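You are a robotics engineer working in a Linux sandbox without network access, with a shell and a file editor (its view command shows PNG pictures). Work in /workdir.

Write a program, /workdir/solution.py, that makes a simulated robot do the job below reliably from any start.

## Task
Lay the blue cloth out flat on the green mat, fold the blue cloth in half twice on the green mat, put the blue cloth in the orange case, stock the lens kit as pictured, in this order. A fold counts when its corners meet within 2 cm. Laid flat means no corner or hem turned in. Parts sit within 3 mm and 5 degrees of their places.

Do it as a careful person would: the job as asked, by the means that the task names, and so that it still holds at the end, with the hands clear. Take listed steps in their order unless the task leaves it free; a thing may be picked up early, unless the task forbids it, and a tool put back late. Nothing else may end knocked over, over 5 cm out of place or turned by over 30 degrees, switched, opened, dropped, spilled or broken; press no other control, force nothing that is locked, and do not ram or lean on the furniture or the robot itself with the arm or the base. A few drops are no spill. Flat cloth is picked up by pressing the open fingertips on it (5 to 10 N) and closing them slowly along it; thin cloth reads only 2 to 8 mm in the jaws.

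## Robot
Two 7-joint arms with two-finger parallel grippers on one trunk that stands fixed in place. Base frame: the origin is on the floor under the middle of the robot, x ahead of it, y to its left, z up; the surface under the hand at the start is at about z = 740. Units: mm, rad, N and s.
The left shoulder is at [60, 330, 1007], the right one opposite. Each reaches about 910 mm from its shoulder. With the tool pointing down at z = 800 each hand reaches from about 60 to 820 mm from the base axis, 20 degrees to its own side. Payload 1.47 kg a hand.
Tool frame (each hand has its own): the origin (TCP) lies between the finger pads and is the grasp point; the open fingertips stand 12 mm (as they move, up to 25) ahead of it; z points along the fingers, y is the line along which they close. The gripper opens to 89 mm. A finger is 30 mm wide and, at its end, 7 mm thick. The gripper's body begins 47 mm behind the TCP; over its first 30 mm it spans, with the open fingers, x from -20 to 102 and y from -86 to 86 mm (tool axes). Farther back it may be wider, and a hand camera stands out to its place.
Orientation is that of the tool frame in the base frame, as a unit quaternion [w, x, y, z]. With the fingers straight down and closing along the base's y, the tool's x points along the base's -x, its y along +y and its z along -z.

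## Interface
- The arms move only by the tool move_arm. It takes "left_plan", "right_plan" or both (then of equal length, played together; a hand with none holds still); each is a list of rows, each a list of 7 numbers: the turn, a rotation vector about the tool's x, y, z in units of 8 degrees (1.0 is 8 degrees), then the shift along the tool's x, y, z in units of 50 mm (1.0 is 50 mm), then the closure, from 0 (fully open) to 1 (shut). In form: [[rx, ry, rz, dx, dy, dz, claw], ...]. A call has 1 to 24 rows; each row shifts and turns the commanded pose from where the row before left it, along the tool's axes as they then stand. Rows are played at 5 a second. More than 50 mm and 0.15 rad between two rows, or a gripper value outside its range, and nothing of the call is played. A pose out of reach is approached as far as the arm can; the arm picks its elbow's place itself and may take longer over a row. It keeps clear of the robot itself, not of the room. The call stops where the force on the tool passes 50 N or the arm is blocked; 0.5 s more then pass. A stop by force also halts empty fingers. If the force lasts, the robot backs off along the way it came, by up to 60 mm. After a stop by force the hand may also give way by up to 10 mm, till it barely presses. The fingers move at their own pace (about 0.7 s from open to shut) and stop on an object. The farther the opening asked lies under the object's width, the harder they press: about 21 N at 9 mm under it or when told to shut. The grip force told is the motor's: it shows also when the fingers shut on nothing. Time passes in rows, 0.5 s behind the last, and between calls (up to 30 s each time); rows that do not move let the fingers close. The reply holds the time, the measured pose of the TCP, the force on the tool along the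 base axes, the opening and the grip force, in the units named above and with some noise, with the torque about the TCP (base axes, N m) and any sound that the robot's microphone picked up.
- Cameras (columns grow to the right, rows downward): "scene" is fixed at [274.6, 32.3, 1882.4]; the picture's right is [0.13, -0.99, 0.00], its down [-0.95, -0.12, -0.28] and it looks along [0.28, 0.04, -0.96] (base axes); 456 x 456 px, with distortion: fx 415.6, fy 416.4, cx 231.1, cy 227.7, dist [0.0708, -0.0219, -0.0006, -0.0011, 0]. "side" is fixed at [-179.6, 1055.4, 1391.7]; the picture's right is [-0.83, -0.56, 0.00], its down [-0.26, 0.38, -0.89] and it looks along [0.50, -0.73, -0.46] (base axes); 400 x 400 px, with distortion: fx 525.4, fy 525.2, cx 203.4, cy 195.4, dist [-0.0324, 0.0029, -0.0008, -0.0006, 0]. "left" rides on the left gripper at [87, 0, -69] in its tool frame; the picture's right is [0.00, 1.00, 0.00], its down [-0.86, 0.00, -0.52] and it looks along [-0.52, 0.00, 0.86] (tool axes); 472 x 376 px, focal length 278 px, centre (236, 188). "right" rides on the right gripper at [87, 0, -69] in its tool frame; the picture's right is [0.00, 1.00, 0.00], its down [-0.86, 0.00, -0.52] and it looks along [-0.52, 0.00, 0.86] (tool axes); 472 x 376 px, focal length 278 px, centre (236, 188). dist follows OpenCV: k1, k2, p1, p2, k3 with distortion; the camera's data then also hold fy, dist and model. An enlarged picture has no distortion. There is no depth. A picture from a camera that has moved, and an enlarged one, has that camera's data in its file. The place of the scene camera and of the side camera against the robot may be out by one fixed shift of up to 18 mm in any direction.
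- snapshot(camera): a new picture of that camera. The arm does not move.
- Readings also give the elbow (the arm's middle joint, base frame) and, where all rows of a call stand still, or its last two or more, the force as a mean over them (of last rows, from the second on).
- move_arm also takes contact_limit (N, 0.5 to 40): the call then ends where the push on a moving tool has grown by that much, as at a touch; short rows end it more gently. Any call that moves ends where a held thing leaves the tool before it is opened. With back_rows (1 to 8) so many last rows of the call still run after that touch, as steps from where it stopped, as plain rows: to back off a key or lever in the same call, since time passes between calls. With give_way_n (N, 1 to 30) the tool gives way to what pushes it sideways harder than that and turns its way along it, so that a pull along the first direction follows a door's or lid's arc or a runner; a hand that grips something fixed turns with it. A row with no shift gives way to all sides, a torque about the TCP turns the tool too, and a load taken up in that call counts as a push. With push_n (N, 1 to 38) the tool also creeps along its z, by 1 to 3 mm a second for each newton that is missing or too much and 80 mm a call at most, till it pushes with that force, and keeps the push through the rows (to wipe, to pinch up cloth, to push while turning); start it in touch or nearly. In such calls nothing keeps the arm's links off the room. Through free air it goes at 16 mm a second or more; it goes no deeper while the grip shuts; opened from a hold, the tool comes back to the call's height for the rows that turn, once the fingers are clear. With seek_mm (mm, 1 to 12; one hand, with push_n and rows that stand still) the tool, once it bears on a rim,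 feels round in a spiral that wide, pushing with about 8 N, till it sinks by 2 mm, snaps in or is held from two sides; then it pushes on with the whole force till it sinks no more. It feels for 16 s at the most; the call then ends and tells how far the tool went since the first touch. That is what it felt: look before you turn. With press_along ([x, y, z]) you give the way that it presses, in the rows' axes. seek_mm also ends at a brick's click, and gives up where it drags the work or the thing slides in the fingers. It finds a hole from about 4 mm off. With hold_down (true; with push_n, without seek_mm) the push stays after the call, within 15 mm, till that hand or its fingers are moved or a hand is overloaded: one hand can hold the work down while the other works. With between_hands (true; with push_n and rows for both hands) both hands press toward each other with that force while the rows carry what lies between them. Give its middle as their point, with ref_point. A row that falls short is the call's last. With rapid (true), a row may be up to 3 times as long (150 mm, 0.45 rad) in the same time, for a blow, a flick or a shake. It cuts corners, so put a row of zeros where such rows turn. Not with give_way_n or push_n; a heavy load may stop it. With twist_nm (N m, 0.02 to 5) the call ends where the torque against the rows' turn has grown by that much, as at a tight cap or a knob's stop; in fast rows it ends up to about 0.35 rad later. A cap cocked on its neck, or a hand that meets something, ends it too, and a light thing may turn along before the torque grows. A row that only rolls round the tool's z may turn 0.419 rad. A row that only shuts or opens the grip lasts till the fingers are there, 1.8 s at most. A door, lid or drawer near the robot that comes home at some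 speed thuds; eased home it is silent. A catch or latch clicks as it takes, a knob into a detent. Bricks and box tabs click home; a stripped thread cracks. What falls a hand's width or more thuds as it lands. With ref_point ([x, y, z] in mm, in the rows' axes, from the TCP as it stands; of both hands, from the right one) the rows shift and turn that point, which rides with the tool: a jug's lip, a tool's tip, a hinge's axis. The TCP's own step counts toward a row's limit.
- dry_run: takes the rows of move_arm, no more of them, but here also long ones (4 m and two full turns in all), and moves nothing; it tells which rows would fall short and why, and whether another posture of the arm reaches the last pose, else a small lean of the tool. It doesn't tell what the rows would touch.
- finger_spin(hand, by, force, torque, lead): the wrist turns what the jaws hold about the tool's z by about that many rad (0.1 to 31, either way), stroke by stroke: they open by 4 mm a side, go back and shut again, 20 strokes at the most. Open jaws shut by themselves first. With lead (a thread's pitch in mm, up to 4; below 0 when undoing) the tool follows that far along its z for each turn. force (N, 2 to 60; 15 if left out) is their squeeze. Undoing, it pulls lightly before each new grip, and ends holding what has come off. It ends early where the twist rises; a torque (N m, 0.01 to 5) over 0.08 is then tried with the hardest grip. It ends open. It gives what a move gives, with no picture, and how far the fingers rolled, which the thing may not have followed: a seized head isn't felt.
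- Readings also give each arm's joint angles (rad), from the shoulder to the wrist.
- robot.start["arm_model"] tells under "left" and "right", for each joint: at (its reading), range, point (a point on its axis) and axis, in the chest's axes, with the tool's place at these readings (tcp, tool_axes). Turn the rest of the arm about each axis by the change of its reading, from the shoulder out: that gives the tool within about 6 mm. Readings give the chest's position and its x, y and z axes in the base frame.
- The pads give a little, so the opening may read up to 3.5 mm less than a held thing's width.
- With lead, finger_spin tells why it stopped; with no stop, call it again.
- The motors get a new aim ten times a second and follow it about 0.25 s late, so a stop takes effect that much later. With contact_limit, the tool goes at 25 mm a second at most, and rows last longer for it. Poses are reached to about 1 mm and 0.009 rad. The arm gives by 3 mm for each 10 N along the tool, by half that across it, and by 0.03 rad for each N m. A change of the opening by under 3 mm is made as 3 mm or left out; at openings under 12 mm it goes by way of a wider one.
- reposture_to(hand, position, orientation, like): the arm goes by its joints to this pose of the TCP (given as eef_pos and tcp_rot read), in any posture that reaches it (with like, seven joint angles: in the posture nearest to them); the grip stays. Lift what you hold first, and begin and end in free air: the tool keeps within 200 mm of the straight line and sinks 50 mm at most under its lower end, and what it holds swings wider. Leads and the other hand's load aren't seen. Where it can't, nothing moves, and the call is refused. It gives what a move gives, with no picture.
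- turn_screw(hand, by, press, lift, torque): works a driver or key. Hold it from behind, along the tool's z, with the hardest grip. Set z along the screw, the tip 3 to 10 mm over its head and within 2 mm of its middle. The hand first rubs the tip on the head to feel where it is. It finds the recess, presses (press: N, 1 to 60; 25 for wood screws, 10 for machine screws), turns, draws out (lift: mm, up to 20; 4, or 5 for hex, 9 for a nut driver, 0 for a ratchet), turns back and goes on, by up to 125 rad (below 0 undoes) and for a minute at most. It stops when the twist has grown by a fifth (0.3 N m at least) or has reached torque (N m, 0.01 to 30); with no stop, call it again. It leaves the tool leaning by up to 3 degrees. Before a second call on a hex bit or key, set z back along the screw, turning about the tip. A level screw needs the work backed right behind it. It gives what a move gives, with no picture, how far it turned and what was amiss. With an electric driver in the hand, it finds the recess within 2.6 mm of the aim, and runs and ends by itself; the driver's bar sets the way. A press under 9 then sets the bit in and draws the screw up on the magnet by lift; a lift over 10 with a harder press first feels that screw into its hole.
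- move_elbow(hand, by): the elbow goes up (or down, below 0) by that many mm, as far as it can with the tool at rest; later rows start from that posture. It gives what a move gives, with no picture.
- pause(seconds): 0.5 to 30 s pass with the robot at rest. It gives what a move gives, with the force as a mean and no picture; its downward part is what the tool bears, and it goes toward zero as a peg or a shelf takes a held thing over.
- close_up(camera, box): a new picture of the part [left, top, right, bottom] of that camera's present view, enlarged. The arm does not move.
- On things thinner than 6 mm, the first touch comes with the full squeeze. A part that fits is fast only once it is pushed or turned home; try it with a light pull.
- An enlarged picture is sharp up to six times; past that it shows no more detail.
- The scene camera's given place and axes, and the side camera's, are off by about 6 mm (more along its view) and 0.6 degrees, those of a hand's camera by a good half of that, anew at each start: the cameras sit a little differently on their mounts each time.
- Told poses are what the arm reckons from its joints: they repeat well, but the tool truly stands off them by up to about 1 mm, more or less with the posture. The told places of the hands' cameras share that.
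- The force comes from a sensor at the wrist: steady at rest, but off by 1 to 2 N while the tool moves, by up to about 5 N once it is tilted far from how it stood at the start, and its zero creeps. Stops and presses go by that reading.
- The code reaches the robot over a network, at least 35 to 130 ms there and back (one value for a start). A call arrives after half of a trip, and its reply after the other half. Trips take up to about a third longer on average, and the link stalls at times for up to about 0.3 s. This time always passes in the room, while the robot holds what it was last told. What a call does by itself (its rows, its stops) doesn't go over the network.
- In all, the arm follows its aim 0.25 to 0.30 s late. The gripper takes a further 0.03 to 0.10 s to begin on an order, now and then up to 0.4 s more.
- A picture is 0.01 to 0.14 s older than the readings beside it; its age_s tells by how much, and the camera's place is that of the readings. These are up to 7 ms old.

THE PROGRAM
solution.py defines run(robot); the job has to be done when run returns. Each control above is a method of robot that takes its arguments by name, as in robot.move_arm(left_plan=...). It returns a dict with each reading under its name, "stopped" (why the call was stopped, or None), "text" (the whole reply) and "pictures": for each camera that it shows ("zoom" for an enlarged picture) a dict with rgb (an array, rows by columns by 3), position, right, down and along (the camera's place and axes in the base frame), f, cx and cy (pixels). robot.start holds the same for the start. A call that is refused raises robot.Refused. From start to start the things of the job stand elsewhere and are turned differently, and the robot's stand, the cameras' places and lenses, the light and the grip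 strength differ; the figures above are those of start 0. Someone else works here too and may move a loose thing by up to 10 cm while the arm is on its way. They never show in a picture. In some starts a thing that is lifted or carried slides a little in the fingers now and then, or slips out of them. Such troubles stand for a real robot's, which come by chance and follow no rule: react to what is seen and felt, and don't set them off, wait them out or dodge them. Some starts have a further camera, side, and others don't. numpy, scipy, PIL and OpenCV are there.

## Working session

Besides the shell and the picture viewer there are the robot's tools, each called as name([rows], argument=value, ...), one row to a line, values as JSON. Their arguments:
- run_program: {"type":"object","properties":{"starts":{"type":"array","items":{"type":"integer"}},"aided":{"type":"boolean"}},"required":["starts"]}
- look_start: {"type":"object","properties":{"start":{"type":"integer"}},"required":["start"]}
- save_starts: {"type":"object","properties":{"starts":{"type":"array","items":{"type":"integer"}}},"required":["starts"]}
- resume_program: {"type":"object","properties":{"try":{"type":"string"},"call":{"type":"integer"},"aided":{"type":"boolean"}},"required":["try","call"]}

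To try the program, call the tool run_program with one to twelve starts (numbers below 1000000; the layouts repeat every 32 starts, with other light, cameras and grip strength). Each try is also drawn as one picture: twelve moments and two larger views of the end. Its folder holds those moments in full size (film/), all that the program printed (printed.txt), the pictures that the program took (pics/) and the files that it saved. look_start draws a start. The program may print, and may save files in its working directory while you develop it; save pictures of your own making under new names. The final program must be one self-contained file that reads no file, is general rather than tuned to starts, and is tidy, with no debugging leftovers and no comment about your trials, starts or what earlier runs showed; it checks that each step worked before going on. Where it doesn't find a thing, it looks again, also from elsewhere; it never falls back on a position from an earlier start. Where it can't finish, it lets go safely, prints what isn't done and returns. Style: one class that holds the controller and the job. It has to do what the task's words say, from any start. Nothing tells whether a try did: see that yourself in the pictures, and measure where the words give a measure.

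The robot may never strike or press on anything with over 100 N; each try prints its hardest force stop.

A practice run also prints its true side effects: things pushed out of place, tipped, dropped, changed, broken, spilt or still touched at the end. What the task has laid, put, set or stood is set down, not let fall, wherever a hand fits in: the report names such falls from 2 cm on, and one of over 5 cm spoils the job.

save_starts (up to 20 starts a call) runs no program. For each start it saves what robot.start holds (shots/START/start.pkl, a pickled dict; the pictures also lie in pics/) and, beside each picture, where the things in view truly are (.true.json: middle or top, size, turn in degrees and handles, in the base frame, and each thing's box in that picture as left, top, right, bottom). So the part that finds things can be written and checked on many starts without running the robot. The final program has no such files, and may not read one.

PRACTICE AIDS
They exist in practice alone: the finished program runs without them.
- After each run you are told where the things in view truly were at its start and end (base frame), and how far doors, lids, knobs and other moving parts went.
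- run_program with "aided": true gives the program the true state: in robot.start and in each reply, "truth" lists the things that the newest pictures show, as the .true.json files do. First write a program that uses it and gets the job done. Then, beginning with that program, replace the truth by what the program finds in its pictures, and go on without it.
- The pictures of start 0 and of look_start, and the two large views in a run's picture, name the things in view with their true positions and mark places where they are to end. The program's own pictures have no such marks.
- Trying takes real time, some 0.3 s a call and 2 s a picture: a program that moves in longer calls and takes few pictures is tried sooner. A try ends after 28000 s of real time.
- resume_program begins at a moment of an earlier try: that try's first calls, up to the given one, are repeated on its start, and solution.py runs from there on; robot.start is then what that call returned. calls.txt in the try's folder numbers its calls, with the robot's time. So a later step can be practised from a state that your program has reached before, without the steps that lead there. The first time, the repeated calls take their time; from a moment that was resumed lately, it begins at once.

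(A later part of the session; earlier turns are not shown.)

```bash
cd /workdir && cat src/e_job.py src/f_look.py
```

```text
# ---------------------------------------------------------------------------------- the job

class Job:
    """Controls the two arms and does the job with them."""

    PARKED = {"left": np.array([400.0, 480.0, 1060.0, 20.0, 0.0, 0.0]), "right": np.array([380.0, -330.0, 1060.0, 20.0, 0.0, 0.0])}
    EASY_POSTURE = [0.0, -0.3, 0.0, 2.0, 0.0, 1.4, 0.0]
    PINCH_SPAN = 50.0
    BUNCHED = 3.4
    BOTH_HEMS = 1.95
    HEM = 9.0
    TOE_LEAN = 33.0
    TOE_SPAN = 80.0
    SLANT = -16.0
    OVERHANG = 24.0
    BITE = 45.0
    CLOSE = 240.0
    LEAN_APART = {"left": -8.0, "right": 22.0}

    def __init__(self, robot):
        self.robot = robot
        self.state = robot.start
        self.opening = {hand: FULL_OPENING for hand in HANDS}
        self.cameras, self.parts, self.fallen = {}, {}, {}
        self.empty_places, self.mishaps = [], dict.fromkeys(PARTS, 0)
        self.front = self.right_edge = self.left_edge = self.obstacles = None
        self.case = self.work = self.brink = self.cloth_place = self.spine_side = None
        self.free_side = NEAR
        self.stretched = None
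        self.chance = np.random.default_rng(0)

    # ------------------------------------------------------------------------------ moving

    def act(self, control, **arguments):
        try:
            reply = getattr(self.robot, control)(**arguments)
        except self.robot.Refused as refusal:
            raise Trouble(f"{control} was refused ({refusal})") from None
        if "left_eef_pos" in reply:
            self.state = reply
        return reply

    def tell(self, text):
        print(text)

    def note(self, *things):
        pass

    def axes(self, hand):
        return Rotation.from_quat(np.roll(self.state[hand + "_tcp_rot"], -1)).as_matrix()

    def pose(self, hand):
        position, (yaw, tilt, roll) = self.state[hand + "_eef_pos"], tool_angles(self.axes(hand))
        return np.array([*position, nearest(yaw, azimuth(hand, position)), tilt, roll])

    def width(self, hand):
        return self.state[hand + "_width"]

    def row(self, hand, turn=(0, 0, 0), shift=(0, 0, 0)):
        closure = np.clip(1 - self.opening[hand] / FULL_OPENING, 0, 1)
        return [*map(float, np.divide(turn, np.radians(8))), *map(float, np.divide(shift, 50)), float(closure)]

    def play(self, rows, **options):
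        """Play the hands' rows together; tell why they were stopped, if they were."""
        for first in range(0, len(next(iter(rows.values()))), 24):
            plans = {hand + "_plan": rows[hand][first:first + 24] for hand in rows}
            stopped = self.act("move_arm", **plans, **options)["stopped"]
            if stopped:
                return stopped
        return None

    def travel(self, ways, step, **options):
        """Take the hands along straight lines through their lists of poses."""
        here = {hand: self.pose(hand) for hand in ways}
        last = {hand: (here[hand][:3], self.axes(hand)) for hand in ways}
        rows = {hand: [] for hand in ways}
        for goals in zip(*ways.values()):
            legs = {hand: goal - here[hand] for hand, goal in zip(ways, goals)}
            count = int(max(max(np.linalg.norm(leg[:3]) / step, np.linalg.norm(leg[3:]) / 7.5) for leg in legs.values())) + 1
            for hand, leg in legs.items():
                for pose in here[hand] + np.outer(np.arange(1, count + 1) / count, leg):
                    (position, axes), new_axes = last[hand], tool_axes(*pose[3:])
                    turn = Rotation.from_matrix(axes.T @ new_axes).as_rotvec()
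                    rows[hand].append(self.row(hand, turn, axes.T @ (pose[:3] - position)))
                    last[hand] = pose[:3], new_axes
                here[hand] = here[hand] + leg
        return self.play(rows, **options)

    def move(self, step=45.0, within=15.0, **ways):
        """Move through free air, and make sure that the hands arrive."""
        ways = {hand: np.atleast_2d(way) for hand, way in ways.items()}
        stopped = self.travel(ways, step)
        if stopped:
            raise Trouble(stopped)
        for hand, way in ways.items():
            if np.linalg.norm(self.pose(hand)[:3] - way[-1, :3]) > within:
                raise Trouble(f"the {hand} hand did not get to {way[-1, :3].round()}")

    def feel(self, hand, pose, force, step=10.0):
        """Move toward a pose until something pushes back; tell whether something did."""
        return self.travel({hand: [pose]}, step, contact_limit=force) is not None

    def raised(self, hand, height):
        """The hand's pose with its fingertips at least that high above the table."""
        return self.above(hand, self.pose(hand), height)

    @staticmethod
    def above(hand, pose, height):
        """A pose raised to at least that height, and leant outward if the reach asks for it."""
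        return within_reach(hand, lifted(pose, max(TABLE + height - tip_of(pose)[2], 0)))

    def way_to(self, hand, pose, height=130.0):
        """Up, across and down to a pose."""
        return [self.raised(hand, height), self.above(hand, pose, height), pose]

    def set_jaws(self, **openings):
        self.opening.update(openings)
        self.play({hand: [self.row(hand)] for hand in openings})

    def step_aside(self, hand):
        """Take a hand up and a little to its own side, as far as it gets."""
        self.travel({hand: [self.pose(hand) + [0, 40 * SIDE[hand], 40, 0, 0, 0]]}, 20)

    def wound_up(self, hand):
        """Whether the arm has worked its way into a posture in which a shoulder joint nears its end."""
        return np.abs(self.state[hand + "_joint angles"])[[0, 2]].max() > 1.8

    def park(self, *hands):
        for hand in hands:
            try:
                if dist(self.pose(hand), self.PARKED[hand]) > 20:
                    self.move(**{hand: self.way_to(hand, self.PARKED[hand])})
            except Trouble:
                self.take_easy_posture(hand)
            if self.wound_up(hand):
                self.take_easy_posture(hand)

    def take_easy_posture(self, hand):
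        """Park an arm in a posture that leaves every joint room to move."""
        pose = self.PARKED[hand]
        orientation = np.roll(Rotation.from_matrix(tool_axes(*pose[3:])).as_quat(), 1)
        self.act("reposture_to", hand=hand, position=pose[:3].tolist(), orientation=orientation.tolist(),
                 like=self.EASY_POSTURE)

    @staticmethod
    def lean_for(hand, yaw, *points, height=0.0):
        """The least tilt with which the hand reaches all these points, and the reach left over."""
        margins = {tilt: min(reach_margin(hand, tip_pose(point, height, yaw, tilt)) for point in points)
                   for tilt in (0, 10, 15, 20, 25, 30, 35, 40, -10, -15, -20)}
        tilt = next((tilt for tilt in margins if margins[tilt] >= 25), max(margins, key=margins.get))
        return tilt, margins[tilt]

    def reaching(self, hand, point, height, yaw):
        """The pose for the fingertips above a point, leaning as much as the reach asks for."""
        return tip_pose(point, height, yaw, self.lean_for(hand, yaw, point, height=height)[0])

    # ------------------------------------------------------------------------------ looking

    def calibrate(self, hand):
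        """Find how a hand's camera sits and how it sees colours."""
        for x, y in ((560, 200), (520, 80), (600, 280), (500, 260)):
            self.move(**{hand: self.way_to(hand, tip_pose((x, SIDE[hand] * y), 230, 0, 45))})
            picture = self.shoot(hand)
            self.cameras[hand] = find_mount(picture), find_green(picture)
            if all(found is not None for found in self.cameras[hand]):
                return self.park(hand)
        raise Trouble(f"the {hand} camera does not show the fingers and the mat")

    def shoot(self, hand, box=None):
        """A picture from a hand's camera, or a part of it enlarged, once the arm has come to rest."""
        self.act("pause", seconds=0.5)
        if box is None:
            return self.act("snapshot", camera=hand)["pictures"][hand]
        return self.act("close_up", camera=hand, box=[int(v) for v in box])["pictures"]["zoom"]

    def picture(self, hand, box=None):
        return View(self.shoot(hand, box), *self.cameras[hand])

    def zoom(self, hand, point, height):
        """An enlarged picture of a point that high above the table."""
        lens = self.robot.start["pictures"][hand]
        half, size = np.array([75, 60]), np.array(lens["rgb"].shape[1::-1])
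        ray = (([*point, TABLE + height] - self.pose(hand)[:3]) @ self.axes(hand) - CAMERA_IN_TOOL) @ CAMERA_AXES
        middle = np.clip(size / 2 + lens["f"] * ray[:2] / ray[2], half, size - half)
        return self.picture(hand, [*(middle - half), *(middle + half)])

    def look_down(self, hand, point, height, yaw):
        """A picture of the table round a point, from above it or from as near as the arm gets."""
        self.opening[hand] = FULL_OPENING
        if self.wound_up(hand):
            self.park(hand)
        back = unit(SHOULDER[hand][:2] - point)
        for retreat in range(0, 400, 20):
            pose = camera_pose(point + retreat * back, height, yaw, 19 + np.degrees(np.arctan2(retreat, height)))
            if reach_margin(hand, pose) > 25:
                break
        self.move(within=80, **{hand: self.way_to(hand, pose)})
        return self.picture(hand, [84, 0, 388, FINGER_ROW])

    def look_from(self, hand, eye, height, point):
        """A picture of a point of the table, with the hand's camera that high above `eye`."""
        self.opening[hand] = FULL_OPENING
        tilt = 22 + np.degrees(np.arctan2(dist(eye, point), height))
        self.move(**{hand: self.way_to(hand, camera_pose(eye, height, bearing(point - eye), tilt))})
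        return self.picture(hand)

    def overview(self, hand, y):
        """A picture of the table's whole depth round that y."""
        self.opening[hand] = FULL_OPENING
        self.move(within=80, **{hand: self.way_to(hand, camera_pose((440, y), 560, 0, 33))})
        return self.picture(hand)

    def search(self, name, find, sure, views):
        """Look over the table from one place after another, adding to the views, till `find` is sure of a thing."""
        area = (self.front + 200, (self.right_edge + self.left_edge) / 2), (260, (self.left_edge - self.right_edge) / 2 + 80)
        finds, places = [find(view, *area) for view in views], [-230, 20, -520, -110, -370]
        while not finds or max(score for _, score in finds) < sure:
            if not places:
                raise Trouble(f"the {name} is not to be seen")
            views.append(self.overview("right", places.pop(0)))
            finds.append(find(views[-1], *area))
        return max(finds, key=lambda found: found[1])[0]

    def search_case(self, views):
        self.case = self.search("case", find_case, 1.5, views)

    def search_part(self, part, views):
        try:
            self.parts[part] = self.search(part.name, partial(self.spot, part, False), 0.98, views)
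        except Trouble:
            self.parts[part] = self.search(part.name, partial(self.spot, part, True), 0.6, views).centre

    def ground(self, part, lying, points):
        """How high above the table a part rests at these points: on the mat, the cloth, the foam or in a hole."""
        level = np.where(self.case.local(points)[..., 0] > FOAM_EDGE, FOAM_TOP, ON_CLOTH) * (self.case.outside(points, *CASE_HALF) < 0)
        for other in () if lying else PARTS:
            sunk = np.linalg.norm(points - self.hole(other), axis=-1) < other.hole_radius - part.radius + 6
            level = np.where(sunk, CASE_FLOOR, level)
        return level

    def spot(self, part, lying, view, middle, half):
        """The likeliest place in a view for a standing or a lying part, and how sure that is."""
        taken = [(point, other.radius + 8) for other, point in self.parts.items() if other != part]
        taken += [(point, 25) for point in self.empty_places]

        def possible(level, points):
            fits = (self.ground(part, lying, points) == level) & (points > [self.front + 5, self.right_edge - 90 * (not lying)]).all(1)
            return np.all([fits, *(np.linalg.norm(points - point, axis=1) > room for point, room in taken)], 0)

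        levels = [0.0] + [CASE_FLOOR, ON_CLOTH, FOAM_TOP][lying:] * bool(self.case.outside(middle, *CASE_HALF) < np.max(half))
        find = find_fallen if lying else find_part
        return max((find(view, part, middle, half, level, partial(possible, level)) for level in levels), key=lambda found: found[1])

    def survey(self):
        """Find the mat, what stands on it, and the cloth."""
        views = [self.overview("left", 330)]
        self.park("left")
        views += [self.overview("right", y) for y in (-60, -400)]
        plans = [view.plan((560, 0), (320, 760), step=2) for view in views]
        plan, green = plans[0], np.any([plan.match(GREEN) > 0.5 for plan in plans], 0)
        mat = next(iter(plan.patches(green, 100000)), None)
        if mat is None:
            raise Trouble("the mat is not to be seen")
        rows, columns = mat[mat.any(1)], mat[:, mat.any(0)]
        self.front, self.right_edge = plan.world([np.median(rows.argmax(1)), np.percentile(columns.argmax(0), 25)])
        self.left_edge = plan.world([0, len(mat) - 1 - np.percentile(columns[::-1].argmax(0), 25)])[1]
        blue = np.any([plan.match(BLUE) > 0.5 for plan in plans], 0)
        taken = cv2.morphologyEx((plan.inside(self.mat(0)) & ~green & ~blue).astype(np.uint8), cv2.MORPH_OPEN, np.ones((31, 31)))
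        self.search_case(views)
        self.obstacles = np.vstack([plan.points(cv2.morphologyEx(taken, cv2.MORPH_GRADIENT, np.ones((2, 2))))[::4],
                                    border(self.case.corners(*CASE_HALF), 20)])
        for part in PARTS:
            self.search_part(part, views)
        return self.see_cloth(views[0], (600, 270), (320, 420))

    def mat(self, margin):
        """The corners of the mat's near part, moved inward by a margin."""
        x, y = (self.front + margin, self.front + 600), (self.right_edge + margin, self.left_edge - margin)
        return np.array([(x[0], y[0]), (x[1], y[0]), (x[1], y[1]), (x[0], y[1])])

    def see_cloth(self, view, middle, half):
        plan = view.plan(middle, half)
        plan.seen &= plan.inside(self.mat(0) + [[-500, 10], [0, 10], [0, 500], [-500, 500]]) | plan.inside(self.case.corners(*CASE_HALF))
        return Cloth(plan)

    # ------------------------------------------------------------------------------ planning

    def choose_work_place(self):
        """Where on the mat the flat cloth is to lie: clear of other things, and in reach of both hands."""
        options = []
        for angle in range(-40, 1, 5):
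            half = CLOTH_SIDE / 2 * np.abs(heading(angle)).sum()
            for x in self.front + half + np.array([25, 50, 75]):
                for y in np.arange(self.left_edge - half - 40, -50, -15):
                    frame = Frame(np.array([x, y]), angle)
                    room = frame.outside(self.obstacles, CLOTH_SIDE / 2, CLOTH_SIDE / 2).min() - 45
                    if room < -30:
                        break
                    lean, reach = self.lean_for("right", angle + 90, frame.at(135, -132), frame.at(-120, -132))
                    reach = min(reach, self.lean_for("left", angle + 90, frame.at(135, 132))[1], 25)
                    score = (reach - 0.1 * lean - 0.15 * abs(angle) + min(room, 0.05 * room, 3) + 0.05 * (x - half)
                             - 0.05 * abs(y - 160) - 0.15 * max(y + 290 - self.left_edge, 0))
                    options.append((score, frame))
        if not options:
            raise Trouble("there is no room for the cloth on the mat")
        return max(options, key=lambda option: option[0])[1]

    def strip_place(self, brink):
        """The middle of the hems of the once folded cloth, which lies so that one corner overhangs the brink."""
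        return Frame(brink.at(-CLOTH_SIDE / 2 * heading(self.SLANT)[1] - self.OVERHANG, 0), self.SLANT)

    def choose_brink(self):
        """The place on the table's front edge at which the cloth is folded."""
        def merit(brink):
            strip, y = self.strip_place(brink), brink.centre[1]
            room = Frame(strip.at(CLOTH_SIDE / 4, 0), strip.angle).outside(self.obstacles, CLOTH_SIDE / 4, CLOTH_SIDE / 2).min()
            return min(room, 30) - 0.1 * abs(y - 85) - 0.2 * max(self.compartment().at(-200, 0)[1] - y, 0)

        return max((Frame(np.array([self.front - 10, y]), 0) for y in np.arange(self.left_edge - 170, 20, -10)), key=merit)

    def compartment(self):
        return Frame(self.case.at(COMPARTMENT, 0), nearest(self.case.angle, -90, 90))

    def course(self, corner):
        """The places and heights through which the fingers tow the folded cloth by a corner into the case."""
        floor = self.compartment()
        goal = Frame(floor.at(-5, 7), np.clip(bearing(floor.centre - corner.at(-150, 0)), floor.angle + 36, floor.angle + 46))
        places = trailing(Frame(corner.at(-self.BITE, 0), corner.angle), Frame(goal.at(-10, 0), goal.angle))
        course = [(place, min(25 + 12 * index, 80)) for index, place in enumerate(places)]
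        return course + [(Frame(goal.at(ahead - self.BITE, 0), goal.angle), height) for ahead, height in ((75, 80), (100, 50), (116, 14))]

    def out_of_the_way(self, points, cloth):
        """How far points lie outside the room that the cloth and the hands on it will take."""
        strip = self.strip_place(self.brink)
        course = self.course(Frame(strip.at(CLOTH_SIDE / 2, 0), strip.angle - 45))
        towed = [Frame(place.at(self.BITE - 106, 0), place.angle + 45).outside(points, 75, 75) - 33 for place, _ in course]
        return np.min([Frame(self.work.at(-170, 165), self.work.angle).outside(points, 400, 400), *towed,
                       Frame(self.brink.at(70, 175), 0).outside(points, 200, 380), gaps(points, cloth.outline) - 130], 0)
```

```bash
cd /workdir && cat tools/dev.py tools/lib.py tools/mk.sh tools/exp_full.py exp.py tools/t_looks.py; ls runs | tail -12
```

```text
# ---- development harness
import time as _time
np.set_printoptions(precision=1,suppress=True,linewidth=220)
def _rect(c,size,yaw): return Frame(np.array(c[:2],float),yaw).corners(size[0]/2,size[1]/2)
class Dev(Job):
    def __init__(s,robot):
        super().__init__(robot); s.f=open('log.txt','w'); s.T={}; s.n=0; s.shots=0; s.t0=_time.time(); s.upd(robot.start)
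        if 'left_eef_pos' not in s.state: s.act('pause',seconds=.5)
        for h in HANDS:
            if s.width(h)<12: s.opening[h]=0
            elif s.width(h)<85: s.opening[h]=s.width(h)
    def upd(s,r):
        for x in r.get('truth',[]) or []: s.T[x['name']]=x
    def log(s,*a): print(*a,file=s.f,flush=True)
    def act(s,control,**k):
        r=super().act(control,**k); s.n+=1; s.upd(r)
        import sys; fr=sys._getframe(1); names=[]
        while fr and len(names)<9:
            if fr.f_code.co_name not in('<lambda>','play','travel','act','run','<module>','<listcomp>','<dictcomp>') and 'self' in fr.f_locals and isinstance(fr.f_locals['self'],Job): names.append(fr.f_code.co_name)
            fr=fr.f_back
        if control=='pause': pass
        elif 'left_eef_pos' in r:
            hs=[h for h in HANDS if h+'_plan' in k or k.get('hand')==h]
            s.log(s.n,'t%.0f'%r['time'],'<'.join(names[:3]),*['%s%s F%s w%.1f q%s'%(h[0].upper(),np.round(np.r_[tip_of(s.pose(h))-[0,0,740],s.pose(h)[3:]]).astype(int).tolist(),np.round(r[h+'_contact_force']).astype(int).tolist(),r[h+'_width'],np.round(r[h+'_joint angles'],1)[[0,1,2,4,6]].tolist()) for h in hs],(r['stopped'] or '')[:100],*__import__('re').findall(r'[^\n.]*short[^\n]{0,140}',r['text'])[:1])
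        else:
            c=[x for x in r.get('truth',[]) or [] if x['name']=='blue cloth']
            s.log(s.n,control,*([np.array(c[0]['own_corners']).astype(int).tolist(),c[0]['lies_open'],c[0]['top_z']] if c else []))
        return r
    def sink(s,part,yaw,tilt):
        t=s.T[part.name]; g=s.pose('right')[:3]+13*s.axes('right')[:,2]; c=s.T['lens kit case']; F=Frame(g[:2],yaw)
        s.log('## inhand',part.name,F.local(t['centre']),'z %.1f'%(t['foot_top_z'][0]+part.grip_height-g[2]),'tilt',t['tilt'],'hole err',F.local(s.hole(part))-F.local(Frame(np.array(c['centre'][:2]),c['yaw']).at(HOLE_ROW,part.hole)))
        n=s.n
        try: super().sink(part,yaw,tilt)
        finally: s.taps.append((s.n-n)//2); s.log('## taps',(s.n-n)//2)
    taps=[]
    story=[]
    def tell(s,t): s.log('## TELL',t); s.story.append('!')
    def note(s,*a):
        if isinstance(a[0],str) and a[0] in [p.name for p in PARTS]: t=s.T.get(a[0]); a=a+(('TRUE',t['centre'],t['tilt'],t['yaw']) if t else ())
        elif isinstance(a[0],str): s.story.append('%s%d'%(a[0][0],a[1])+''.join('/%.0f'%x for x in a[2:]))
        s.log('## note',*[round(x,2) if isinstance(x,float) else x for x in a])
    def look_at_cloth(s):
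        if s.state['time']>getattr(s,'limit',1e9): raise TimeoutError
        cl=super().look_at_cloth(); t=s.T.get('blue cloth')
        if t:
            g=tgaps(s); b=cl.box(); s.last=(t['lies_open'],g)
            s.log('## LOOK open %.2f gaps'%t['lies_open'],g,'sides',sides(cl),'gap %.0f'%gaps(border(b,30),cl.outline).max(),'area %.2f'%(cl.area/9e4),[k for k in (1,2) if cl.is_folded(k)],'top',t['top_z']-740)
            s.story.append('%d'%(t['lies_open']*100) if g[1]>45 else '[%d]'%g[1] if g[-1]>70 else '[[%d]]'%g[-1])
            if g[1]<45:
                F=cl.frame(s.SLANT); C=np.array(t['own_corners']); s.log('## corners',np.round(np.c_[F.local(C),C[:,2]-740]).astype(int).tolist(),F,'case',s.compartment().local(F.centre))
            if g[1]<45: s.keep('fold',cl=cl.outline,truth=dict(t),pics=s.zoomed(cl) if g[-1]<70 else None)
        return cl
    def rel(s,F):
        r=rel(s,F); s.story.append(r)
        if getattr(s,'pics',0): side(s)
        return r
    def zoomed(s,cl):
        if not getattr(s,'zooms',0): return None
        out=[]; c=np.array(s.T['blue cloth']['own_corners']).mean(0); mid=cl.box().mean(0); hand='left' if mid[1]>max(s.case.centre[1]+110,-150) else 'right'
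        def grab(box): p=s.shoot(hand,box); out.append(dict({k:p[k] for k in ('rgb','position','right','down','along','f','cx','cy')},cam=s.cameras[hand]))
        def box(point,h,half):
            lens=s.robot.start['pictures'][hand]; half=np.array(half); size=np.array(lens['rgb'].shape[1::-1])
            ray=(([*point,TABLE+h]-s.pose(hand)[:3])@s.axes(hand)-CAMERA_IN_TOOL)@CAMERA_AXES; m=np.clip(size/2+lens['f']*ray[:2]/ray[2],half,size-half); return [*(m-half),*(m+half)]
        try:
            o=unit(c[:2]-mid); s.opening[hand]=89; yaw=nearest(bearing(-o),azimuth(hand,c))
            s.travel({hand:s.way_to(hand,camera_pose(mid+30*o,260,yaw,24))},45); grab(box(mid,6,(130,104))); grab(box(c[:2]-15*o,6,(50,40)))
            s.travel({hand:s.way_to(hand,camera_pose(c[:2]+60*o,190,yaw,35))},45); grab(box(c[:2]-15*o,6,(60,48)))
        except Exception as e: s.log('## zoom',repr(e))
        return out
    kept=[]
    def keep(s,name,**k):
        import pickle; s.kept.append((name,s.n,k)); pickle.dump(s.kept,open('kept.pkl','wb'))
    def save(s,name,im): s.shots+=1; cv2.imwrite('v%02d_%d_%s.jpg'%(s.shots,s.n,name),im)
    def show(s,cl,name):
        im=cl.plan.rgb[:,:,::-1].copy(); im=np.clip(im*(150/max(np.percentile(im,90),1)),0,255).astype(np.uint8)
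        P=lambda p:tuple(int(round(v)) for v in cl.plan.pixels(p))
        if 'blue cloth' in s.T:
            for t in s.T['blue cloth']['own_corners']: cv2.circle(im,P(t),6,(255,255,255),1)
        if s.work: cv2.polylines(im,[np.array([P(p) for p in s.work.corners(150,150)])],True,(90,90,90),1)
        H,W=im.shape[:2]; im=np.ascontiguousarray(im.transpose(1,0,2)[::-1,::-1])
        if 'blue cloth' in s.T: cv2.putText(im,'%.2f'%s.T['blue cloth']['lies_open'],(5,W-10),cv2.FONT_HERSHEY_SIMPLEX,1,(255,255,255),2)
        s.save(name,im)
    def true_layout(s):
        T=s.T; m=T['green mat']; M=_rect(m['top'],m['size'],m['yaw']); c=T['lens kit case']; s.case=Frame(np.array(c['centre'][:2]),c['yaw'])
        s.front,s.right_edge,s.left_edge=M[:,0].min(),M[:,1].min(),M[:,1].max()
        l=T.get('leaflet',{'centre':[m['top'][0]+205,m['top'][1]-200],'size':[420,193],'yaw':-90})
        s.obstacles=np.vstack([border(_rect(l['centre'],l['size'],l['yaw']),30),border(s.case.corners(*CASE_HALF),20)])
        s.parts={p:np.array(T[p.name]['centre'][:2]) for p in PARTS if p.name in T}
        s.work=s.choose_work_place(); s.brink=s.choose_brink(); s.log('work',s.work,s.brink)
_dev=[]
_init=Cloth.__init__
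def _traced(self,*a,**k):
    _init(self,*a,**k)
    if _dev:
        import sys; _dev[0].show(self,sys._getframe(2).f_code.co_name[:12])
Cloth.__init__=_traced
def dev(robot):
    j=Dev(robot); _dev.append(j); return j
def resumed(robot):
    j=dev(robot); j.cameras={h:(np.zeros(6),np.array([92.,120,95])) for h in HANDS}; j.act('snapshot',camera='scene'); j.true_layout()
    for h in HANDS: robot.start.setdefault('pictures',{}).setdefault(h,j.act('snapshot',camera=h)['pictures'][h])
    return j

def _story(name,letter):
    old=getattr(Job,name)
    def new(s,*a,**k):
        if hasattr(s,'story'): s.story.append(letter); s.log('## '+name)
        return old(s,*a,**k)
    setattr(Job,name,new)
for _n,_l in dict(draw_out='D',lay_away='A',lay_toward='T',drag='g',stretch='x',widen='W',fold_once='F',fold_again='G',put_in_case='C',take_easy_posture='e',set_down='m',seat='s',stand_up='U').items(): _story(_n,_l)
def guarded(j,f):
    try: f()
    except Exception as e:
        import traceback; j.log(traceback.format_exc()); j.story.append(repr(e))
    print(' '.join(j.story),'%.0fs'%(_time.time()-j.t0))
def verdict(j):
    j.park(*HANDS); j.act('snapshot',camera='scene'); c=j.T['lens kit case']; C=Frame(np.array(c['centre'][:2]),c['yaw'])
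    R=[(np.round(C.local(j.T[p.name]['centre'])-[HOLE_ROW,p.hole]).astype(int).tolist(),int(j.T[p.name]['foot_top_z'][0]-740),j.T[p.name]['tilt']) for p in PARTS if p.name in j.T]; j.log('## parts',R)
    j.story.append('ok%d/%d gap%d t%d'%(sum(np.hypot(*a)<3.1 and z<7 and t<5 for a,z,t in R),len(R),tgaps(j)[-1],j.state['time']))

_hang=Job.hang
def _hang2(s,st):
    r=_hang(s,st)
    if getattr(s,'peek',0): s.act('snapshot',camera='scene')
    return r
Job.hang=_hang2
def tgaps(j):
    C=np.array(j.T['blue cloth']['own_corners']); return sorted(int(np.linalg.norm(C[a]-C[b])) for a in range(4) for b in range(a))
def sides(cl): b=cl.box(); return np.round([dist(b[0],b[1]),dist(b[1],b[2])]).tolist()
def side(j): j.act('close_up',camera='side',box=getattr(j,"sb",[20,110,220,310]))
def cl_loc(j,name,F):
    j.act('snapshot',camera='scene'); C=np.array(j.T['blue cloth']['own_corners']); L=np.c_[F.local(C),C[:,2]-740]
    j.log('##',name,np.round(L-[*L.mean(0)[:2],0]).astype(int).tolist(),'mean',L.mean(0)[:2].round(),'max',tgaps(j)[-1],'top',j.T['blue cloth']['top_z']-740); return tgaps(j)[-1]
def dry_path(j,hand,poses):
    p,ax=j.pose(hand)[:3],j.axes(hand); rows=[]
    for P in poses:
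        new=tool_axes(*P[3:]); rows.append(j.row(hand,Rotation.from_matrix(ax.T@new).as_rotvec(),ax.T@(P[:3]-p))); p,ax=P[:3],new
    return j.robot.dry_run(**{hand+'_plan':rows})
def slide_test(j,tilt,depth,stations,way,hand='right',pics=False,lean=0):
    cloth=j.look_at_cloth(); piece=cloth.frame(j.spine_side); j.park('left')
    j.move(right=j.way_to(hand,tip_pose(piece.at(30,0),130,piece.angle+90,tilt))); below=j.cloth_below(hand)
    spine=piece.at(below.edge(piece,0,FAR,0),np.mean([below.edge(piece,1,sign,30) for sign in (1,-1)]))
    g=[cl_loc(j,'before',piece)]; j.scoop(hand,spine,-piece.ahead,depth,tilt); g.append(cl_loc(j,'scooped',piece))
    if pics: side(j)
    for a,s,h,*r in stations:
        j.move(step=15,right=tip_pose(way.at(a,s),h,way.angle+90,tilt,*r)); g.append(cl_loc(j,'at %d'%a,way))
        if pics: side(j)
    j.slip_off(hand); j.put_cloth_down(); g.append(cl_loc(j,'free',way)); j.story.append(str(g))
    if pics: side(j)
    j.cloth_place=way.at(a-50,s); j.spine_side=way.angle
def rel(j,F):
    j.act('snapshot',camera='scene'); L=F.local(np.array(j.T['blue cloth']['own_corners']))
    return '(%d,%d|%d)'%(*np.round((L[1]+L[2]-L[0]-L[3])/2),tgaps(j)[-1])
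def slide_rel(j,tilt,depth,moves,hand='right'):
    cloth=j.look_at_cloth(); piece=cloth.frame(j.spine_side); j.park('left')
    j.move(right=j.way_to(hand,tip_pose(piece.at(30,0),130,piece.angle+90,tilt))); below=j.cloth_below(hand)
    spine=piece.at(below.edge(piece,0,FAR,0),np.mean([below.edge(piece,1,sign,30) for sign in (1,-1)]))
    g=[rel(j,piece)]; j.scoop(hand,spine,-piece.ahead,depth,tilt); g.append('s'+rel(j,piece)); p=spine-depth*piece.ahead; F=Frame(p,-90)
    for legs in moves:
        j.move(step=15,right=[tip_pose(F.at(a,s),h,t,tilt) for a,s,h,t in legs]); g.append(rel(j,Frame(p,legs[-1][3]-90)))
    j.slip_off(hand); j.put_cloth_down(); g.append('f'+rel(j,F)); j.log('## RES',tilt,depth,*g)
    j.cloth_place=F.at(legs[-1][0]-50,legs[-1][1]); j.spine_side=-90
def corner_carry(j,dest,side_,L=None,pics=True):
    B=j.brink; j.clamp_overhang(side_); g=[cl_loc(j,'clamped',B)]; P=Frame(B.at(1,side_),0); d=np.array([1,-1])/2**.5
    def R(F,u,h,t,r=33): return tip_pose(F.at(*(u*d)),h,F.angle-90,t,r)
    j.move(step=15,right=[R(P,0,25,0),R(P,40,100,20),R(P,110,180,35,20),R(P,150,240,40,15)]); g.append(cl_loc(j,'hang',B)); side(j)
    j.move(step=25,right=R(dest,185,240,40,15)); side(j)
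    j.move(step=15,right=[R(dest,185,195,40,15),R(dest,130,160,35,22)]); side(j)
    j.move(step=15,right=[R(dest,60,95,20,30),R(dest,15,35,5),R(dest,0,12,0)]); g.append(cl_loc(j,'laid',B)); side(j)
    j.slip_off('right'); j.put_cloth_down(); g.append(cl_loc(j,'free',B)); side(j); j.story.append(str(g)); j.cloth_place=dest.at(70,-70); j.look_at_cloth()
def tow(start,angle,h0,pts,L=114):
    out=[]; p=np.array([*start,h0],float)
    for q in pts:
        q=np.array(q,float); n=int(np.linalg.norm(q-p)/14)+1; d=(q-p)/n; leg=[]
        for i in range(n):
            p=p+d; angle+=np.degrees(d[:2]@heading(angle+90)/L); leg.append((p[:2],p[2],angle))
        out.append(leg)
    return out
def tow_rel(j,tilt,depth,pts,hand='right',L=114,pics=False):
    cloth=j.look_at_cloth(); piece=cloth.frame(j.spine_side); j.park('left')
    j.move(right=j.way_to(hand,tip_pose(piece.at(30,0),130,piece.angle+90,tilt))); below=j.cloth_below(hand)
    spine=piece.at(below.edge(piece,0,FAR,0),np.mean([below.edge(piece,1,sign,30) for sign in (1,-1)]))
    g=[rel(j,piece)]; j.scoop(hand,spine,-piece.ahead,depth,tilt); g.append('s'+rel(j,piece)); p=spine-depth*piece.ahead
    for leg in tow(p,piece.angle,25,pts,L):
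        j.move(step=16,right=[tip_pose(q,h,a+90,tilt) for q,h,a in leg]); F=Frame(leg[-1][0],leg[-1][2]); g.append('%d'%F.angle+rel(j,F)+'%d'%F.local(np.array(j.T['blue cloth']['own_corners']).mean(0))[1])
        if pics: side(j)
    j.slip_off(hand); j.put_cloth_down(); g.append('f'+rel(j,F)); j.log('## RES',tilt,depth,*g)
    if pics: side(j)
    j.cloth_place=F.at(-50,0); j.spine_side=F.angle
#!/bin/bash
cd /workdir; cat src/[a-y]_*.py tools/dev.py tools/lib.py ${1:-exp.py} > solution.py; python3 -c "import ast;ast.parse(open('solution.py').read())"
def run(robot):
    j=dev(robot); j.zooms=0; j.limit=1000
    def f(): j.run(); verdict(j)
    guarded(j,f)
def run(robot):
    j=dev(robot); j.zooms=1; j.peek=1; j.limit=520
    def f(): j.prepare(); j.limit=j.state['time']+450; j.pack_cloth(); j.story.append('gap%d t%d'%(tgaps(j)[-1],j.state['time']))
    guarded(j,f)
exec(open('/workdir/tools/maps.py').read())
ims=[];L=[]; per=int(sys.argv[1])
for spec in sys.argv[2:]:
    run,s,a=spec.split(':'); d=glob.glob('runs/%s_start%s'%(run,s))[0]; lines=open(d+'/log.txt').read().split('\n'); k=0
    for f in sorted(glob.glob(d+'/v*.jpg'),key=lambda f:int(f.split('/')[-1].split('_')[1])):
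        n=int(f.split('/')[-1].split('_')[1])
        if n<int(a) or k>=per: continue
        i=[j for j,l in enumerate(lines) if l.startswith('%d '%n)][0]; nxt=[l.split()[2 if 'note' in l else 1][:7] for l in lines[i+2:i+14] if l.startswith('##')][:1]
        C=re.search(r'(\[\[.*\]\])',lines[i]); z=[c[2]-740 for c in ast.literal_eval(C[1])] if C else ''
        ims.append((lambda im:im[im.shape[0]//2-240:im.shape[0]//2+230,im.shape[0]//2-235:im.shape[0]//2+235])(cv2.imread(f))); L.append('%s:%d %s %s'%(s,n,*(nxt or ['']),str(z).replace(' ',''))); k+=1
    for _ in range(per-k): ims.append(np.zeros((9,9,3),np.uint8)); L.append('')
cv2.imwrite('view/a.png',montage(ims,per,L,(1960//per,1960//per)))
095_start51
096_start21
096_start28
097_start20
097_start28
098_start28
099_start43
099_start44
099_start45
099_start46
099_start47
099_start50
```

```bash
cd /workdir && for s in 43 50 46; do echo == $s; awk '/## fold_again/{f=1} f{print} /## seat/{if(f)exit}' runs/099_start$s/log.txt | cut -c1-230 | grep -v "^[0-9]* close_up$" | tail -32; done; cat tools/maps.py
```

```text
== 43
217 t517 move<fold_again<pack_cloth L[571, 117, 67, -16, 0, -25] F[-2, 1, 0] w1.6 q[0.0, 0.5, 0.2, 0.4, -0.3] R[458, 151, 62, 24, 25, -20] F[1, -1, 0] w2.3 q[-1.5, -0.8, 2.4, -0.0, 0.6] 
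218 t519 move<fold_again<pack_cloth L[587, 172, 13, -16, 0, -30] F[-3, 2, 2] w1.6 q[-0.1, 0.6, 0.2, 0.5, -0.5] R[486, 216, 15, 73, 0, -33] F[3, -2, 0] w2.3 q[-1.7, -1.0, 2.6, -0.2, -0.0] 
219 t521 set_jaws<slip_off<fold_again L[587, 172, 13, -16, 0, -30] F[0, 0, 0] w23.7 q[-0.1, 0.6, 0.2, 0.5, -0.5] R[483, 217, 14, 73, 0, -33] F[0, 0, 0] w24.4 q[-1.7, -1.0, 2.6, -0.2, -0.0] 
220 t522 move<slip_off<fold_again L[594, 192, 53, -16, 0, -30] F[0, 0, 0] w23.7 q[-0.1, 0.6, 0.2, 0.5, -0.5] R[460, 224, 51, 73, 0, -33] F[0, 0, 0] w24.4 q[-1.6, -0.9, 2.6, -0.2, -0.0] 
221 t524 move<put_cloth_down<free_hands L[593, 192, 130, -16, 0, -30] F[0, 1, 0] w23.7 q[-0.1, 0.4, 0.2, 0.5, -0.5] R[459, 224, 130, 73, 0, -33] F[-1, 0, 0] w24.4 q[-1.6, -0.8, 2.6, -0.2, -0.1] 
222 t528 move<park<look_at_cloth R[378, -330, 294, 20, 0, 0] F[0, 0, 0] w88.8 q[-2.0, 0.9, 2.4, -0.6, 0.2] 
## take_easy_posture
223 t532 take_easy_posture<park<look_at_cloth R[381, -330, 295, 20, 0, 0] F[-1, 0, 0] w88.8 q[0.0, -0.5, -0.0, -0.0, -0.3] 
224 t535 move<look_down<look_at_cloth L[457, 140, 459, 0, 19, 0] F[0, 0, 0] w88.4 q[-0.0, -0.3, 0.4, -0.0, 0.4] 
226 close_up [[477, 237, 744], [466, 231, 741], [477, 234, 741], [471, 224, 741]] 0.27 757.0
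## LOOK open 0.27 gaps [4, 8, 11, 11, 12, 14] sides [156.0, 152.0] gap 10 area 0.25 [2] top 17.0
## corners [[-71, 75, 4], [-79, 66, 1], [-70, 72, 1], [-72, 61, 1]] Frame(centre=array([520.6, 143.6]), angle=-18.304516942058356) case [-271.5 -220.9]
## put_in_case
227 t539 move<park<put_in_case L[397, 480, 296, 20, 0, 0] F[0, 0, 0] w88.4 q[-0.3, -0.4, -0.1, -0.1, -0.0] 
228 t541 move<overview<put_in_case R[408, -190, 427, 0, 33, 0] F[0, 0, 0] w88.8 q[-0.0, -0.8, 0.3, 0.1, 0.3] 
230 snapshot [[477, 237, 744], [466, 231, 741], [477, 234, 741], [471, 224, 741]] 0.27 757.0
231 t547 move<put_in_case<pack_cloth R[534, 118, 129, 27, 4, 0] F[0, 0, 0] w88.8 q[0.3, 0.7, 0.6, -0.5, 0.5] 
233 snapshot [[477, 237, 744], [466, 231, 741], [477, 234, 741], [471, 224, 741]] 0.27 757.0
234 t550 move<touch_down<pinch R[557, 61, 25, 27, 4, 4] F[0, 0, 0] w54.9 q[0.2, 0.8, 0.6, -0.5, 0.5] 
235 t552 feel<touch_down<pinch R[557, 60, 0, 27, 4, 4] F[0, -1, 1] w55.2 q[0.2, 0.9, 0.6, -0.5, 0.5] stopped in row 4 (right hand): the force on the tool changed by as much as was asked; the commanded 
236 t555 pinch<scoop<put_in_case R[546, 85, 2, 27, 4, 4] F[0, -2, 7] w3.2 q[0.2, 0.9, 0.6, -0.5, 0.5] 
237 t556 move<pinch<scoop R[545, 84, 20, 27, 4, 4] F[-1, 0, 0] w3.2 q[0.2, 0.8, 0.6, -0.5, 0.5] 
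238 t562 move<put_in_case<pack_cloth R[687, -94, 81, 35, 4, 0] F[-1, 0, 0] w3.2 q[0.0, 0.9, 0.6, -0.4, -0.0] 
239 t565 move<put_in_case<pack_cloth R[755, -208, 15, 33, 4, 0] F[0, 0, 0] w3.2 q[-0.1, 1.1, 0.5, -0.5, -0.2] 
240 t566 set_jaws<slip_off<put_in_case R[755, -208, 14, 33, 4, 0] F[0, 0, 0] w24.4 q[-0.1, 1.1, 0.5, -0.5, -0.2] 
241 t568 move<slip_off<put_in_case R[752, -210, 59, 33, 4, 0] F[0, 0, 0] w24.4 q[-0.1, 1.0, 0.5, -0.4, -0.2] 
242 t569 move<put_cloth_down<free_hands R[752, -209, 129, 33, 4, 0] F[0, 0, 0] w24.4 q[-0.1, 1.0, 0.5, -0.4, -0.2] 
243 t572 move<look_down<look_at_cloth R[630, -159, 457, 0, 21, 0] F[0, 0, 0] w88.8 q[-0.1, 0.3, 0.6, -0.3, 0.4] 
245 close_up [[616, -117, 777], [612, -119, 775], [622, -110, 771], [621, -122, 768]] 0.25 777.0
## LOOK open 0.25 gaps [4, 11, 11, 11, 12, 14] sides [151.0, 150.0] gap 12 area 0.24 [2] top 37.0
## corners [[-62, 64, 37], [-66, 63, 35], [-54, 69, 31], [-58, 58, 28]] Frame(centre=array([ 689.6, -166.7]), angle=11.976462422944905) case [ 16.  -17.1]
## seat
== 50
152 t370 move<fold_again<pack_cloth L[519, 126, 67, -16, 0, -25] F[-3, 2, 0] w1.6 q[0.0, 0.3, 0.2, 0.5, -0.4] R[407, 155, 60, 24, 25, -20] F[3, -2, 0] w2.5 q[-1.3, -0.7, 2.3, -0.1, 0.7] 
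153 t372 move<fold_again<pack_cloth L[534, 180, 13, -16, -1, -30] F[-5, 3, 0] w1.6 q[-0.1, 0.5, 0.2, 0.6, -0.6] R[435, 218, 13, 73, 0, -33] F[5, -3, 0] w2.5 q[-1.6, -1.0, 2.6, -0.2, 0.1] 
154 t374 set_jaws<slip_off<fold_again L[533, 182, 12, -16, -1, -30] F[0, 0, 0] w23.6 q[-0.1, 0.5, 0.2, 0.6, -0.6] R[436, 218, 12, 73, 0, -33] F[0, 0, 0] w23.9 q[-1.6, -1.0, 2.6, -0.2, 0.1] 
155 t376 move<slip_off<fold_again L[542, 200, 53, -16, 0, -30] F[0, 0, 0] w23.6 q[-0.1, 0.4, 0.2, 0.5, -0.6] R[407, 228, 50, 73, 0, -33] F[0, 0, 0] w23.9 q[-1.5, -0.9, 2.6, -0.2, 0.1] 
156 t378 move<put_cloth_down<free_hands L[542, 200, 130, -16, 0, -30] F[0, 0, 0] w23.6 q[-0.2, 0.3, 0.2, 0.5, -0.5] R[408, 228, 129, 74, 0, -33] F[0, 1, 0] w23.9 q[-1.5, -0.8, 2.5, -0.2, 0.0] 
157 t383 move<park<look_at_cloth R[379, -330, 296, 20, 0, 0] F[0, 0, 0] w88.7 q[-1.9, 0.9, 2.4, -0.6, 0.3] 
## take_easy_posture
158 t387 take_easy_posture<park<look_at_cloth R[380, -330, 295, 20, 0, 0] F[0, 0, 0] w88.7 q[0.0, -0.5, -0.0, -0.0, -0.3] 
159 t390 move<look_down<look_at_cloth L[406, 146, 459, 0, 19, 0] F[0, 0, 0] w88.7 q[-0.1, -0.5, 0.5, 0.1, 0.4] 
161 close_up [[426, 238, 741], [421, 230, 741], [419, 241, 747], [416, 240, 743]] 0.26 760.0
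## LOOK open 0.26 gaps [5, 9, 9, 10, 11, 12] sides [158.0, 149.0] gap 9 area 0.25 [2] top 20.0
## corners [[-65, 69, 1], [-67, 60, 1], [-72, 70, 7], [-75, 68, 3]] Frame(centre=array([464.4, 151.1]), angle=-19.18251562638831) case [-318.1 -223.5]
## put_in_case
162 t395 move<park<put_in_case L[401, 480, 295, 20, 0, 0] F[0, 0, 0] w88.7 q[-0.3, -0.4, -0.1, -0.0, -0.0] 
163 t397 move<overview<put_in_case R[409, -229, 427, 0, 33, 0] F[0, 0, 0] w88.7 q[-0.0, -0.8, 0.2, 0.1, 0.2] 
165 snapshot [[426, 238, 741], [421, 230, 741], [419, 241, 747], [416, 240, 743]] 0.26 760.0
166 t403 move<put_in_case<pack_cloth R[476, 126, 130, 26, 0, 0] F[0, 0, 0] w88.7 q[0.4, 0.7, 0.6, -0.4, 0.6] 
168 snapshot [[426, 238, 741], [421, 230, 741], [419, 241, 747], [416, 240, 743]] 0.26 760.0
169 t406 move<touch_down<pinch R[503, 66, 25, 26, 0, 4] F[0, 0, 0] w54.9 q[0.2, 0.7, 0.6, -0.4, 0.5] 
170 t408 feel<touch_down<pinch R[504, 65, 0, 26, 0, 4] F[0, 0, 0] w54.9 q[0.2, 0.8, 0.6, -0.5, 0.5] stopped in row 4 (right hand): the force on the tool changed by as much as was asked; the commanded 
171 t412 pinch<scoop<put_in_case R[495, 90, 2, 26, 0, 4] F[1, -1, 6] w3.1 q[0.3, 0.8, 0.6, -0.5, 0.6] 
172 t413 move<pinch<scoop R[492, 89, 20, 26, 0, 4] F[-1, 2, 0] w3.1 q[0.3, 0.8, 0.6, -0.4, 0.6] 
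173 t419 move<put_in_case<pack_cloth R[607, -106, 82, 30, 0, 0] F[0, 0, 0] w3.1 q[-0.1, 0.6, 0.6, -0.4, 0.1] 
174 t423 move<put_in_case<pack_cloth R[691, -248, 16, 30, 0, 0] F[0, 0, 0] w3.1 q[-0.2, 0.8, 0.5, -0.4, -0.2] 
175 t424 set_jaws<slip_off<put_in_case R[690, -248, 15, 30, 0, 0] F[0, 0, 0] w23.9 q[-0.2, 0.8, 0.5, -0.4, -0.2] 
176 t426 move<slip_off<put_in_case R[689, -248, 61, 30, 0, 0] F[0, 0, 0] w23.9 q[-0.2, 0.8, 0.5, -0.4, -0.2] 
177 t426 move<put_cloth_down<free_hands R[689, -247, 130, 30, 0, 0] F[0, 0, 0] w23.9 q[-0.2, 0.7, 0.5, -0.4, -0.2] 
178 t430 move<look_down<look_at_cloth R[583, -191, 458, 0, 19, 0] F[0, 0, 0] w88.7 q[-0.2, 0.1, 0.6, -0.2, 0.3] 
180 close_up [[562, -148, 770], [561, -156, 766], [563, -157, 781], [559, -156, 780]] 0.25 781.0
## LOOK open 0.25 gaps [4, 9, 13, 14, 14, 15] sides [152.0, 153.0] gap 16 area 0.24 [2] top 41.0
## corners [[-48, 72, 30], [-51, 65, 26], [-49, 63, 41], [-53, 65, 40]] Frame(centre=array([ 624.3, -208.7]), angle=12.119432191302835) case [ 19.1 -19.9]
## seat
== 46
179 t405 move<pinch<scoop L[466, -69, 19, -17, 0, 4] F[-4, 0, 0] w2.0 q[0.8, 0.6, -0.0, -0.1, 0.5] 
180 t410 move<fold_again<pack_cloth L[523, 109, 69, -18, 0, -24] F[-4, 2, 0] w2.0 q[0.2, 0.3, 0.1, 0.6, -0.4] R[410, 143, 60, 23, 25, -20] F[3, -2, 0] w2.0 q[-1.1, -0.9, 2.1, 0.4, 0.4] 
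181 t413 move<fold_again<pack_cloth L[538, 163, 14, -17, 0, -29] F[-7, 4, 0] w2.0 q[0.1, 0.5, 0.1, 0.7, -0.7] R[440, 204, 13, 72, -1, -33] F[7, -4, 1] w2.3 q[-1.4, -1.1, 2.3, 0.2, -0.2] 
182 t415 set_jaws<slip_off<fold_again L[538, 165, 14, -17, 0, -29] F[0, 0, 0] w24.1 q[0.1, 0.5, 0.1, 0.7, -0.7] R[442, 203, 13, 72, -1, -34] F[0, 0, 0] w24.1 q[-1.4, -1.1, 2.3, 0.2, -0.2] 
183 t416 move<slip_off<fold_again L[547, 181, 56, -18, 1, -30] F[0, 0, 1] w24.1 q[0.1, 0.4, 0.0, 0.6, -0.6] R[411, 215, 50, 73, 0, -33] F[0, 0, 0] w24.1 q[-1.3, -1.0, 2.3, 0.2, -0.2] 
184 t418 move<put_cloth_down<free_hands L[546, 182, 130, -18, 1, -30] F[0, 0, 1] w24.1 q[0.1, 0.3, 0.0, 0.6, -0.5] R[411, 215, 131, 73, 0, -33] F[0, 0, 0] w24.1 q[-1.3, -0.9, 2.2, 0.2, -0.2] 
185 t422 move<park<look_at_cloth R[379, -330, 293, 20, 0, 0] F[0, 0, 0] w88.7 q[-0.4, -0.6, 0.3, 0.2, -0.5] 
186 t425 move<look_down<look_at_cloth L[409, 132, 460, 0, 19, 0] F[-1, 0, 1] w88.7 q[0.1, -0.4, 0.3, -0.0, 0.5] 
188 close_up [[433, 228, 744], [425, 223, 742], [431, 228, 741], [421, 219, 741]] 0.26 755.0
## LOOK open 0.26 gaps [3, 5, 7, 9, 13, 15] sides [152.0, 149.0] gap 8 area 0.25 [2] top 15.0
## corners [[-71, 71, 4], [-76, 63, 2], [-73, 70, 1], [-79, 58, 1]] Frame(centre=array([472.1, 135.7]), angle=-22.000266295144385) case [-560.  -258.7]
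## put_in_case
189 t430 move<park<put_in_case L[398, 481, 297, 20, 0, 0] F[-1, 0, 1] w88.7 q[-0.1, -0.4, -0.2, -0.1, 0.0] 
190 t432 move<overview<put_in_case R[409, -493, 428, 0, 33, 0] F[0, 0, 0] w88.7 q[-0.6, -0.7, -0.0, 0.3, -0.6] 
192 snapshot [[433, 228, 744], [425, 223, 742], [431, 228, 741], [421, 219, 741]] 0.26 755.0
193 t439 move<put_in_case<pack_cloth R[482, 111, 130, 23, 0, 0] F[0, 0, 0] w88.7 q[0.2, 0.7, 0.9, -0.6, 0.8] 
195 snapshot [[433, 228, 744], [425, 223, 742], [431, 228, 741], [421, 219, 741]] 0.26 755.0
196 t443 move<touch_down<pinch R[501, 52, 24, 23, 0, 4] F[0, 0, 0] w54.8 q[-0.0, 0.8, 0.9, -0.7, 0.7] 
197 t445 feel<touch_down<pinch R[501, 52, -1, 23, 0, 4] F[0, 0, 1] w54.8 q[-0.0, 0.9, 0.8, -0.7, 0.7] stopped in row 4 (right hand): the force on the tool changed by as much as was asked; the commanded 
198 t448 pinch<scoop<put_in_case R[492, 76, 2, 23, 0, 4] F[2, -2, 6] w4.9 q[0.1, 0.9, 0.8, -0.7, 0.8] 
199 t449 move<pinch<scoop R[489, 77, 20, 23, 0, 4] F[0, 0, 0] w4.9 q[0.0, 0.8, 0.8, -0.7, 0.8] 
200 t455 move<put_in_case<pack_cloth R[537, -153, 81, 13, 0, 0] F[0, 0, 0] w4.9 q[-0.5, 0.5, 1.0, -0.5, 0.5] 
201 t460 move<put_in_case<pack_cloth R[634, -418, 83, 23, 0, 0] F[0, 0, 0] w4.9 q[-0.8, 0.7, 0.8, -0.6, -0.2] 
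202 t463 move<put_in_case<pack_cloth R[695, -515, 17, 28, 0, 0] F[0, 0, 1] w4.9 q[-0.7, 1.0, 0.7, -0.7, -0.5] 
203 t464 set_jaws<slip_off<put_in_case R[695, -515, 17, 28, 0, 0] F[0, 0, 0] w24.1 q[-0.7, 1.0, 0.7, -0.7, -0.4] 
204 t466 move<slip_off<put_in_case R[695, -514, 61, 28, 0, 0] F[0, 0, 0] w24.1 q[-0.7, 0.9, 0.7, -0.6, -0.5] 
205 t467 move<put_cloth_down<free_hands R[694, -515, 130, 28, 0, 0] F[0, 0, 0] w24.1 q[-0.7, 0.9, 0.8, -0.6, -0.5] 
206 t470 move<look_down<look_at_cloth R[589, -456, 460, 0, 19, 0] F[0, 0, 0] w88.7 q[-1.1, 0.1, 1.0, -0.0, -0.2] 
208 close_up [[589, -381, 747], [586, -381, 746], [589, -377, 746], [583, -385, 745]] 0.26 765.0
## LOOK open 0.26 gaps [3, 4, 5, 5, 7, 10] sides [148.0, 151.0] gap 11 area 0.24 [2] top 25.0
## corners [[-69, 70, 7], [-72, 70, 6], [-69, 74, 6], [-74, 66, 5]] Frame(centre=array([ 649.2, -458.7]), angle=-6.597715346601866) case [ 2.1 -1.9]
## seat
import sys,glob,re,json,ast,pickle
sys.path.insert(0,'/workdir/tools'); from mont import *
exec(open('/workdir/src/a_head.py').read()); exec(open('/workdir/src/b_cloth.py').read())
def load(f):
    "a saved map as a Plan centred on (0,0), with the drawn marks painted out"
    im=cv2.imread(f); im=np.ascontiguousarray(im[::-1,::-1].transpose(1,0,2))
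    b,g,r=[im[...,i].astype(float) for i in range(3)]
    blue=((b-g)/(b+g+1)>.07).astype(np.uint8); near=cv2.dilate(blue,np.ones((15,15)))>0
    marks=((r-cv2.medianBlur(im[...,2],9))>28)&near
    im=cv2.inpaint(im,cv2.dilate(marks.astype(np.uint8),np.ones((3,3))),3,cv2.INPAINT_TELEA)
    h,w=im.shape[:2]
    return Plan(im[...,::-1].copy(),im.sum(2)>0,np.array([-w/2,-h/2]),1.0,np.full(3,128.))
def up(im): return np.ascontiguousarray(im.transpose(1,0,2)[::-1,::-1])
```

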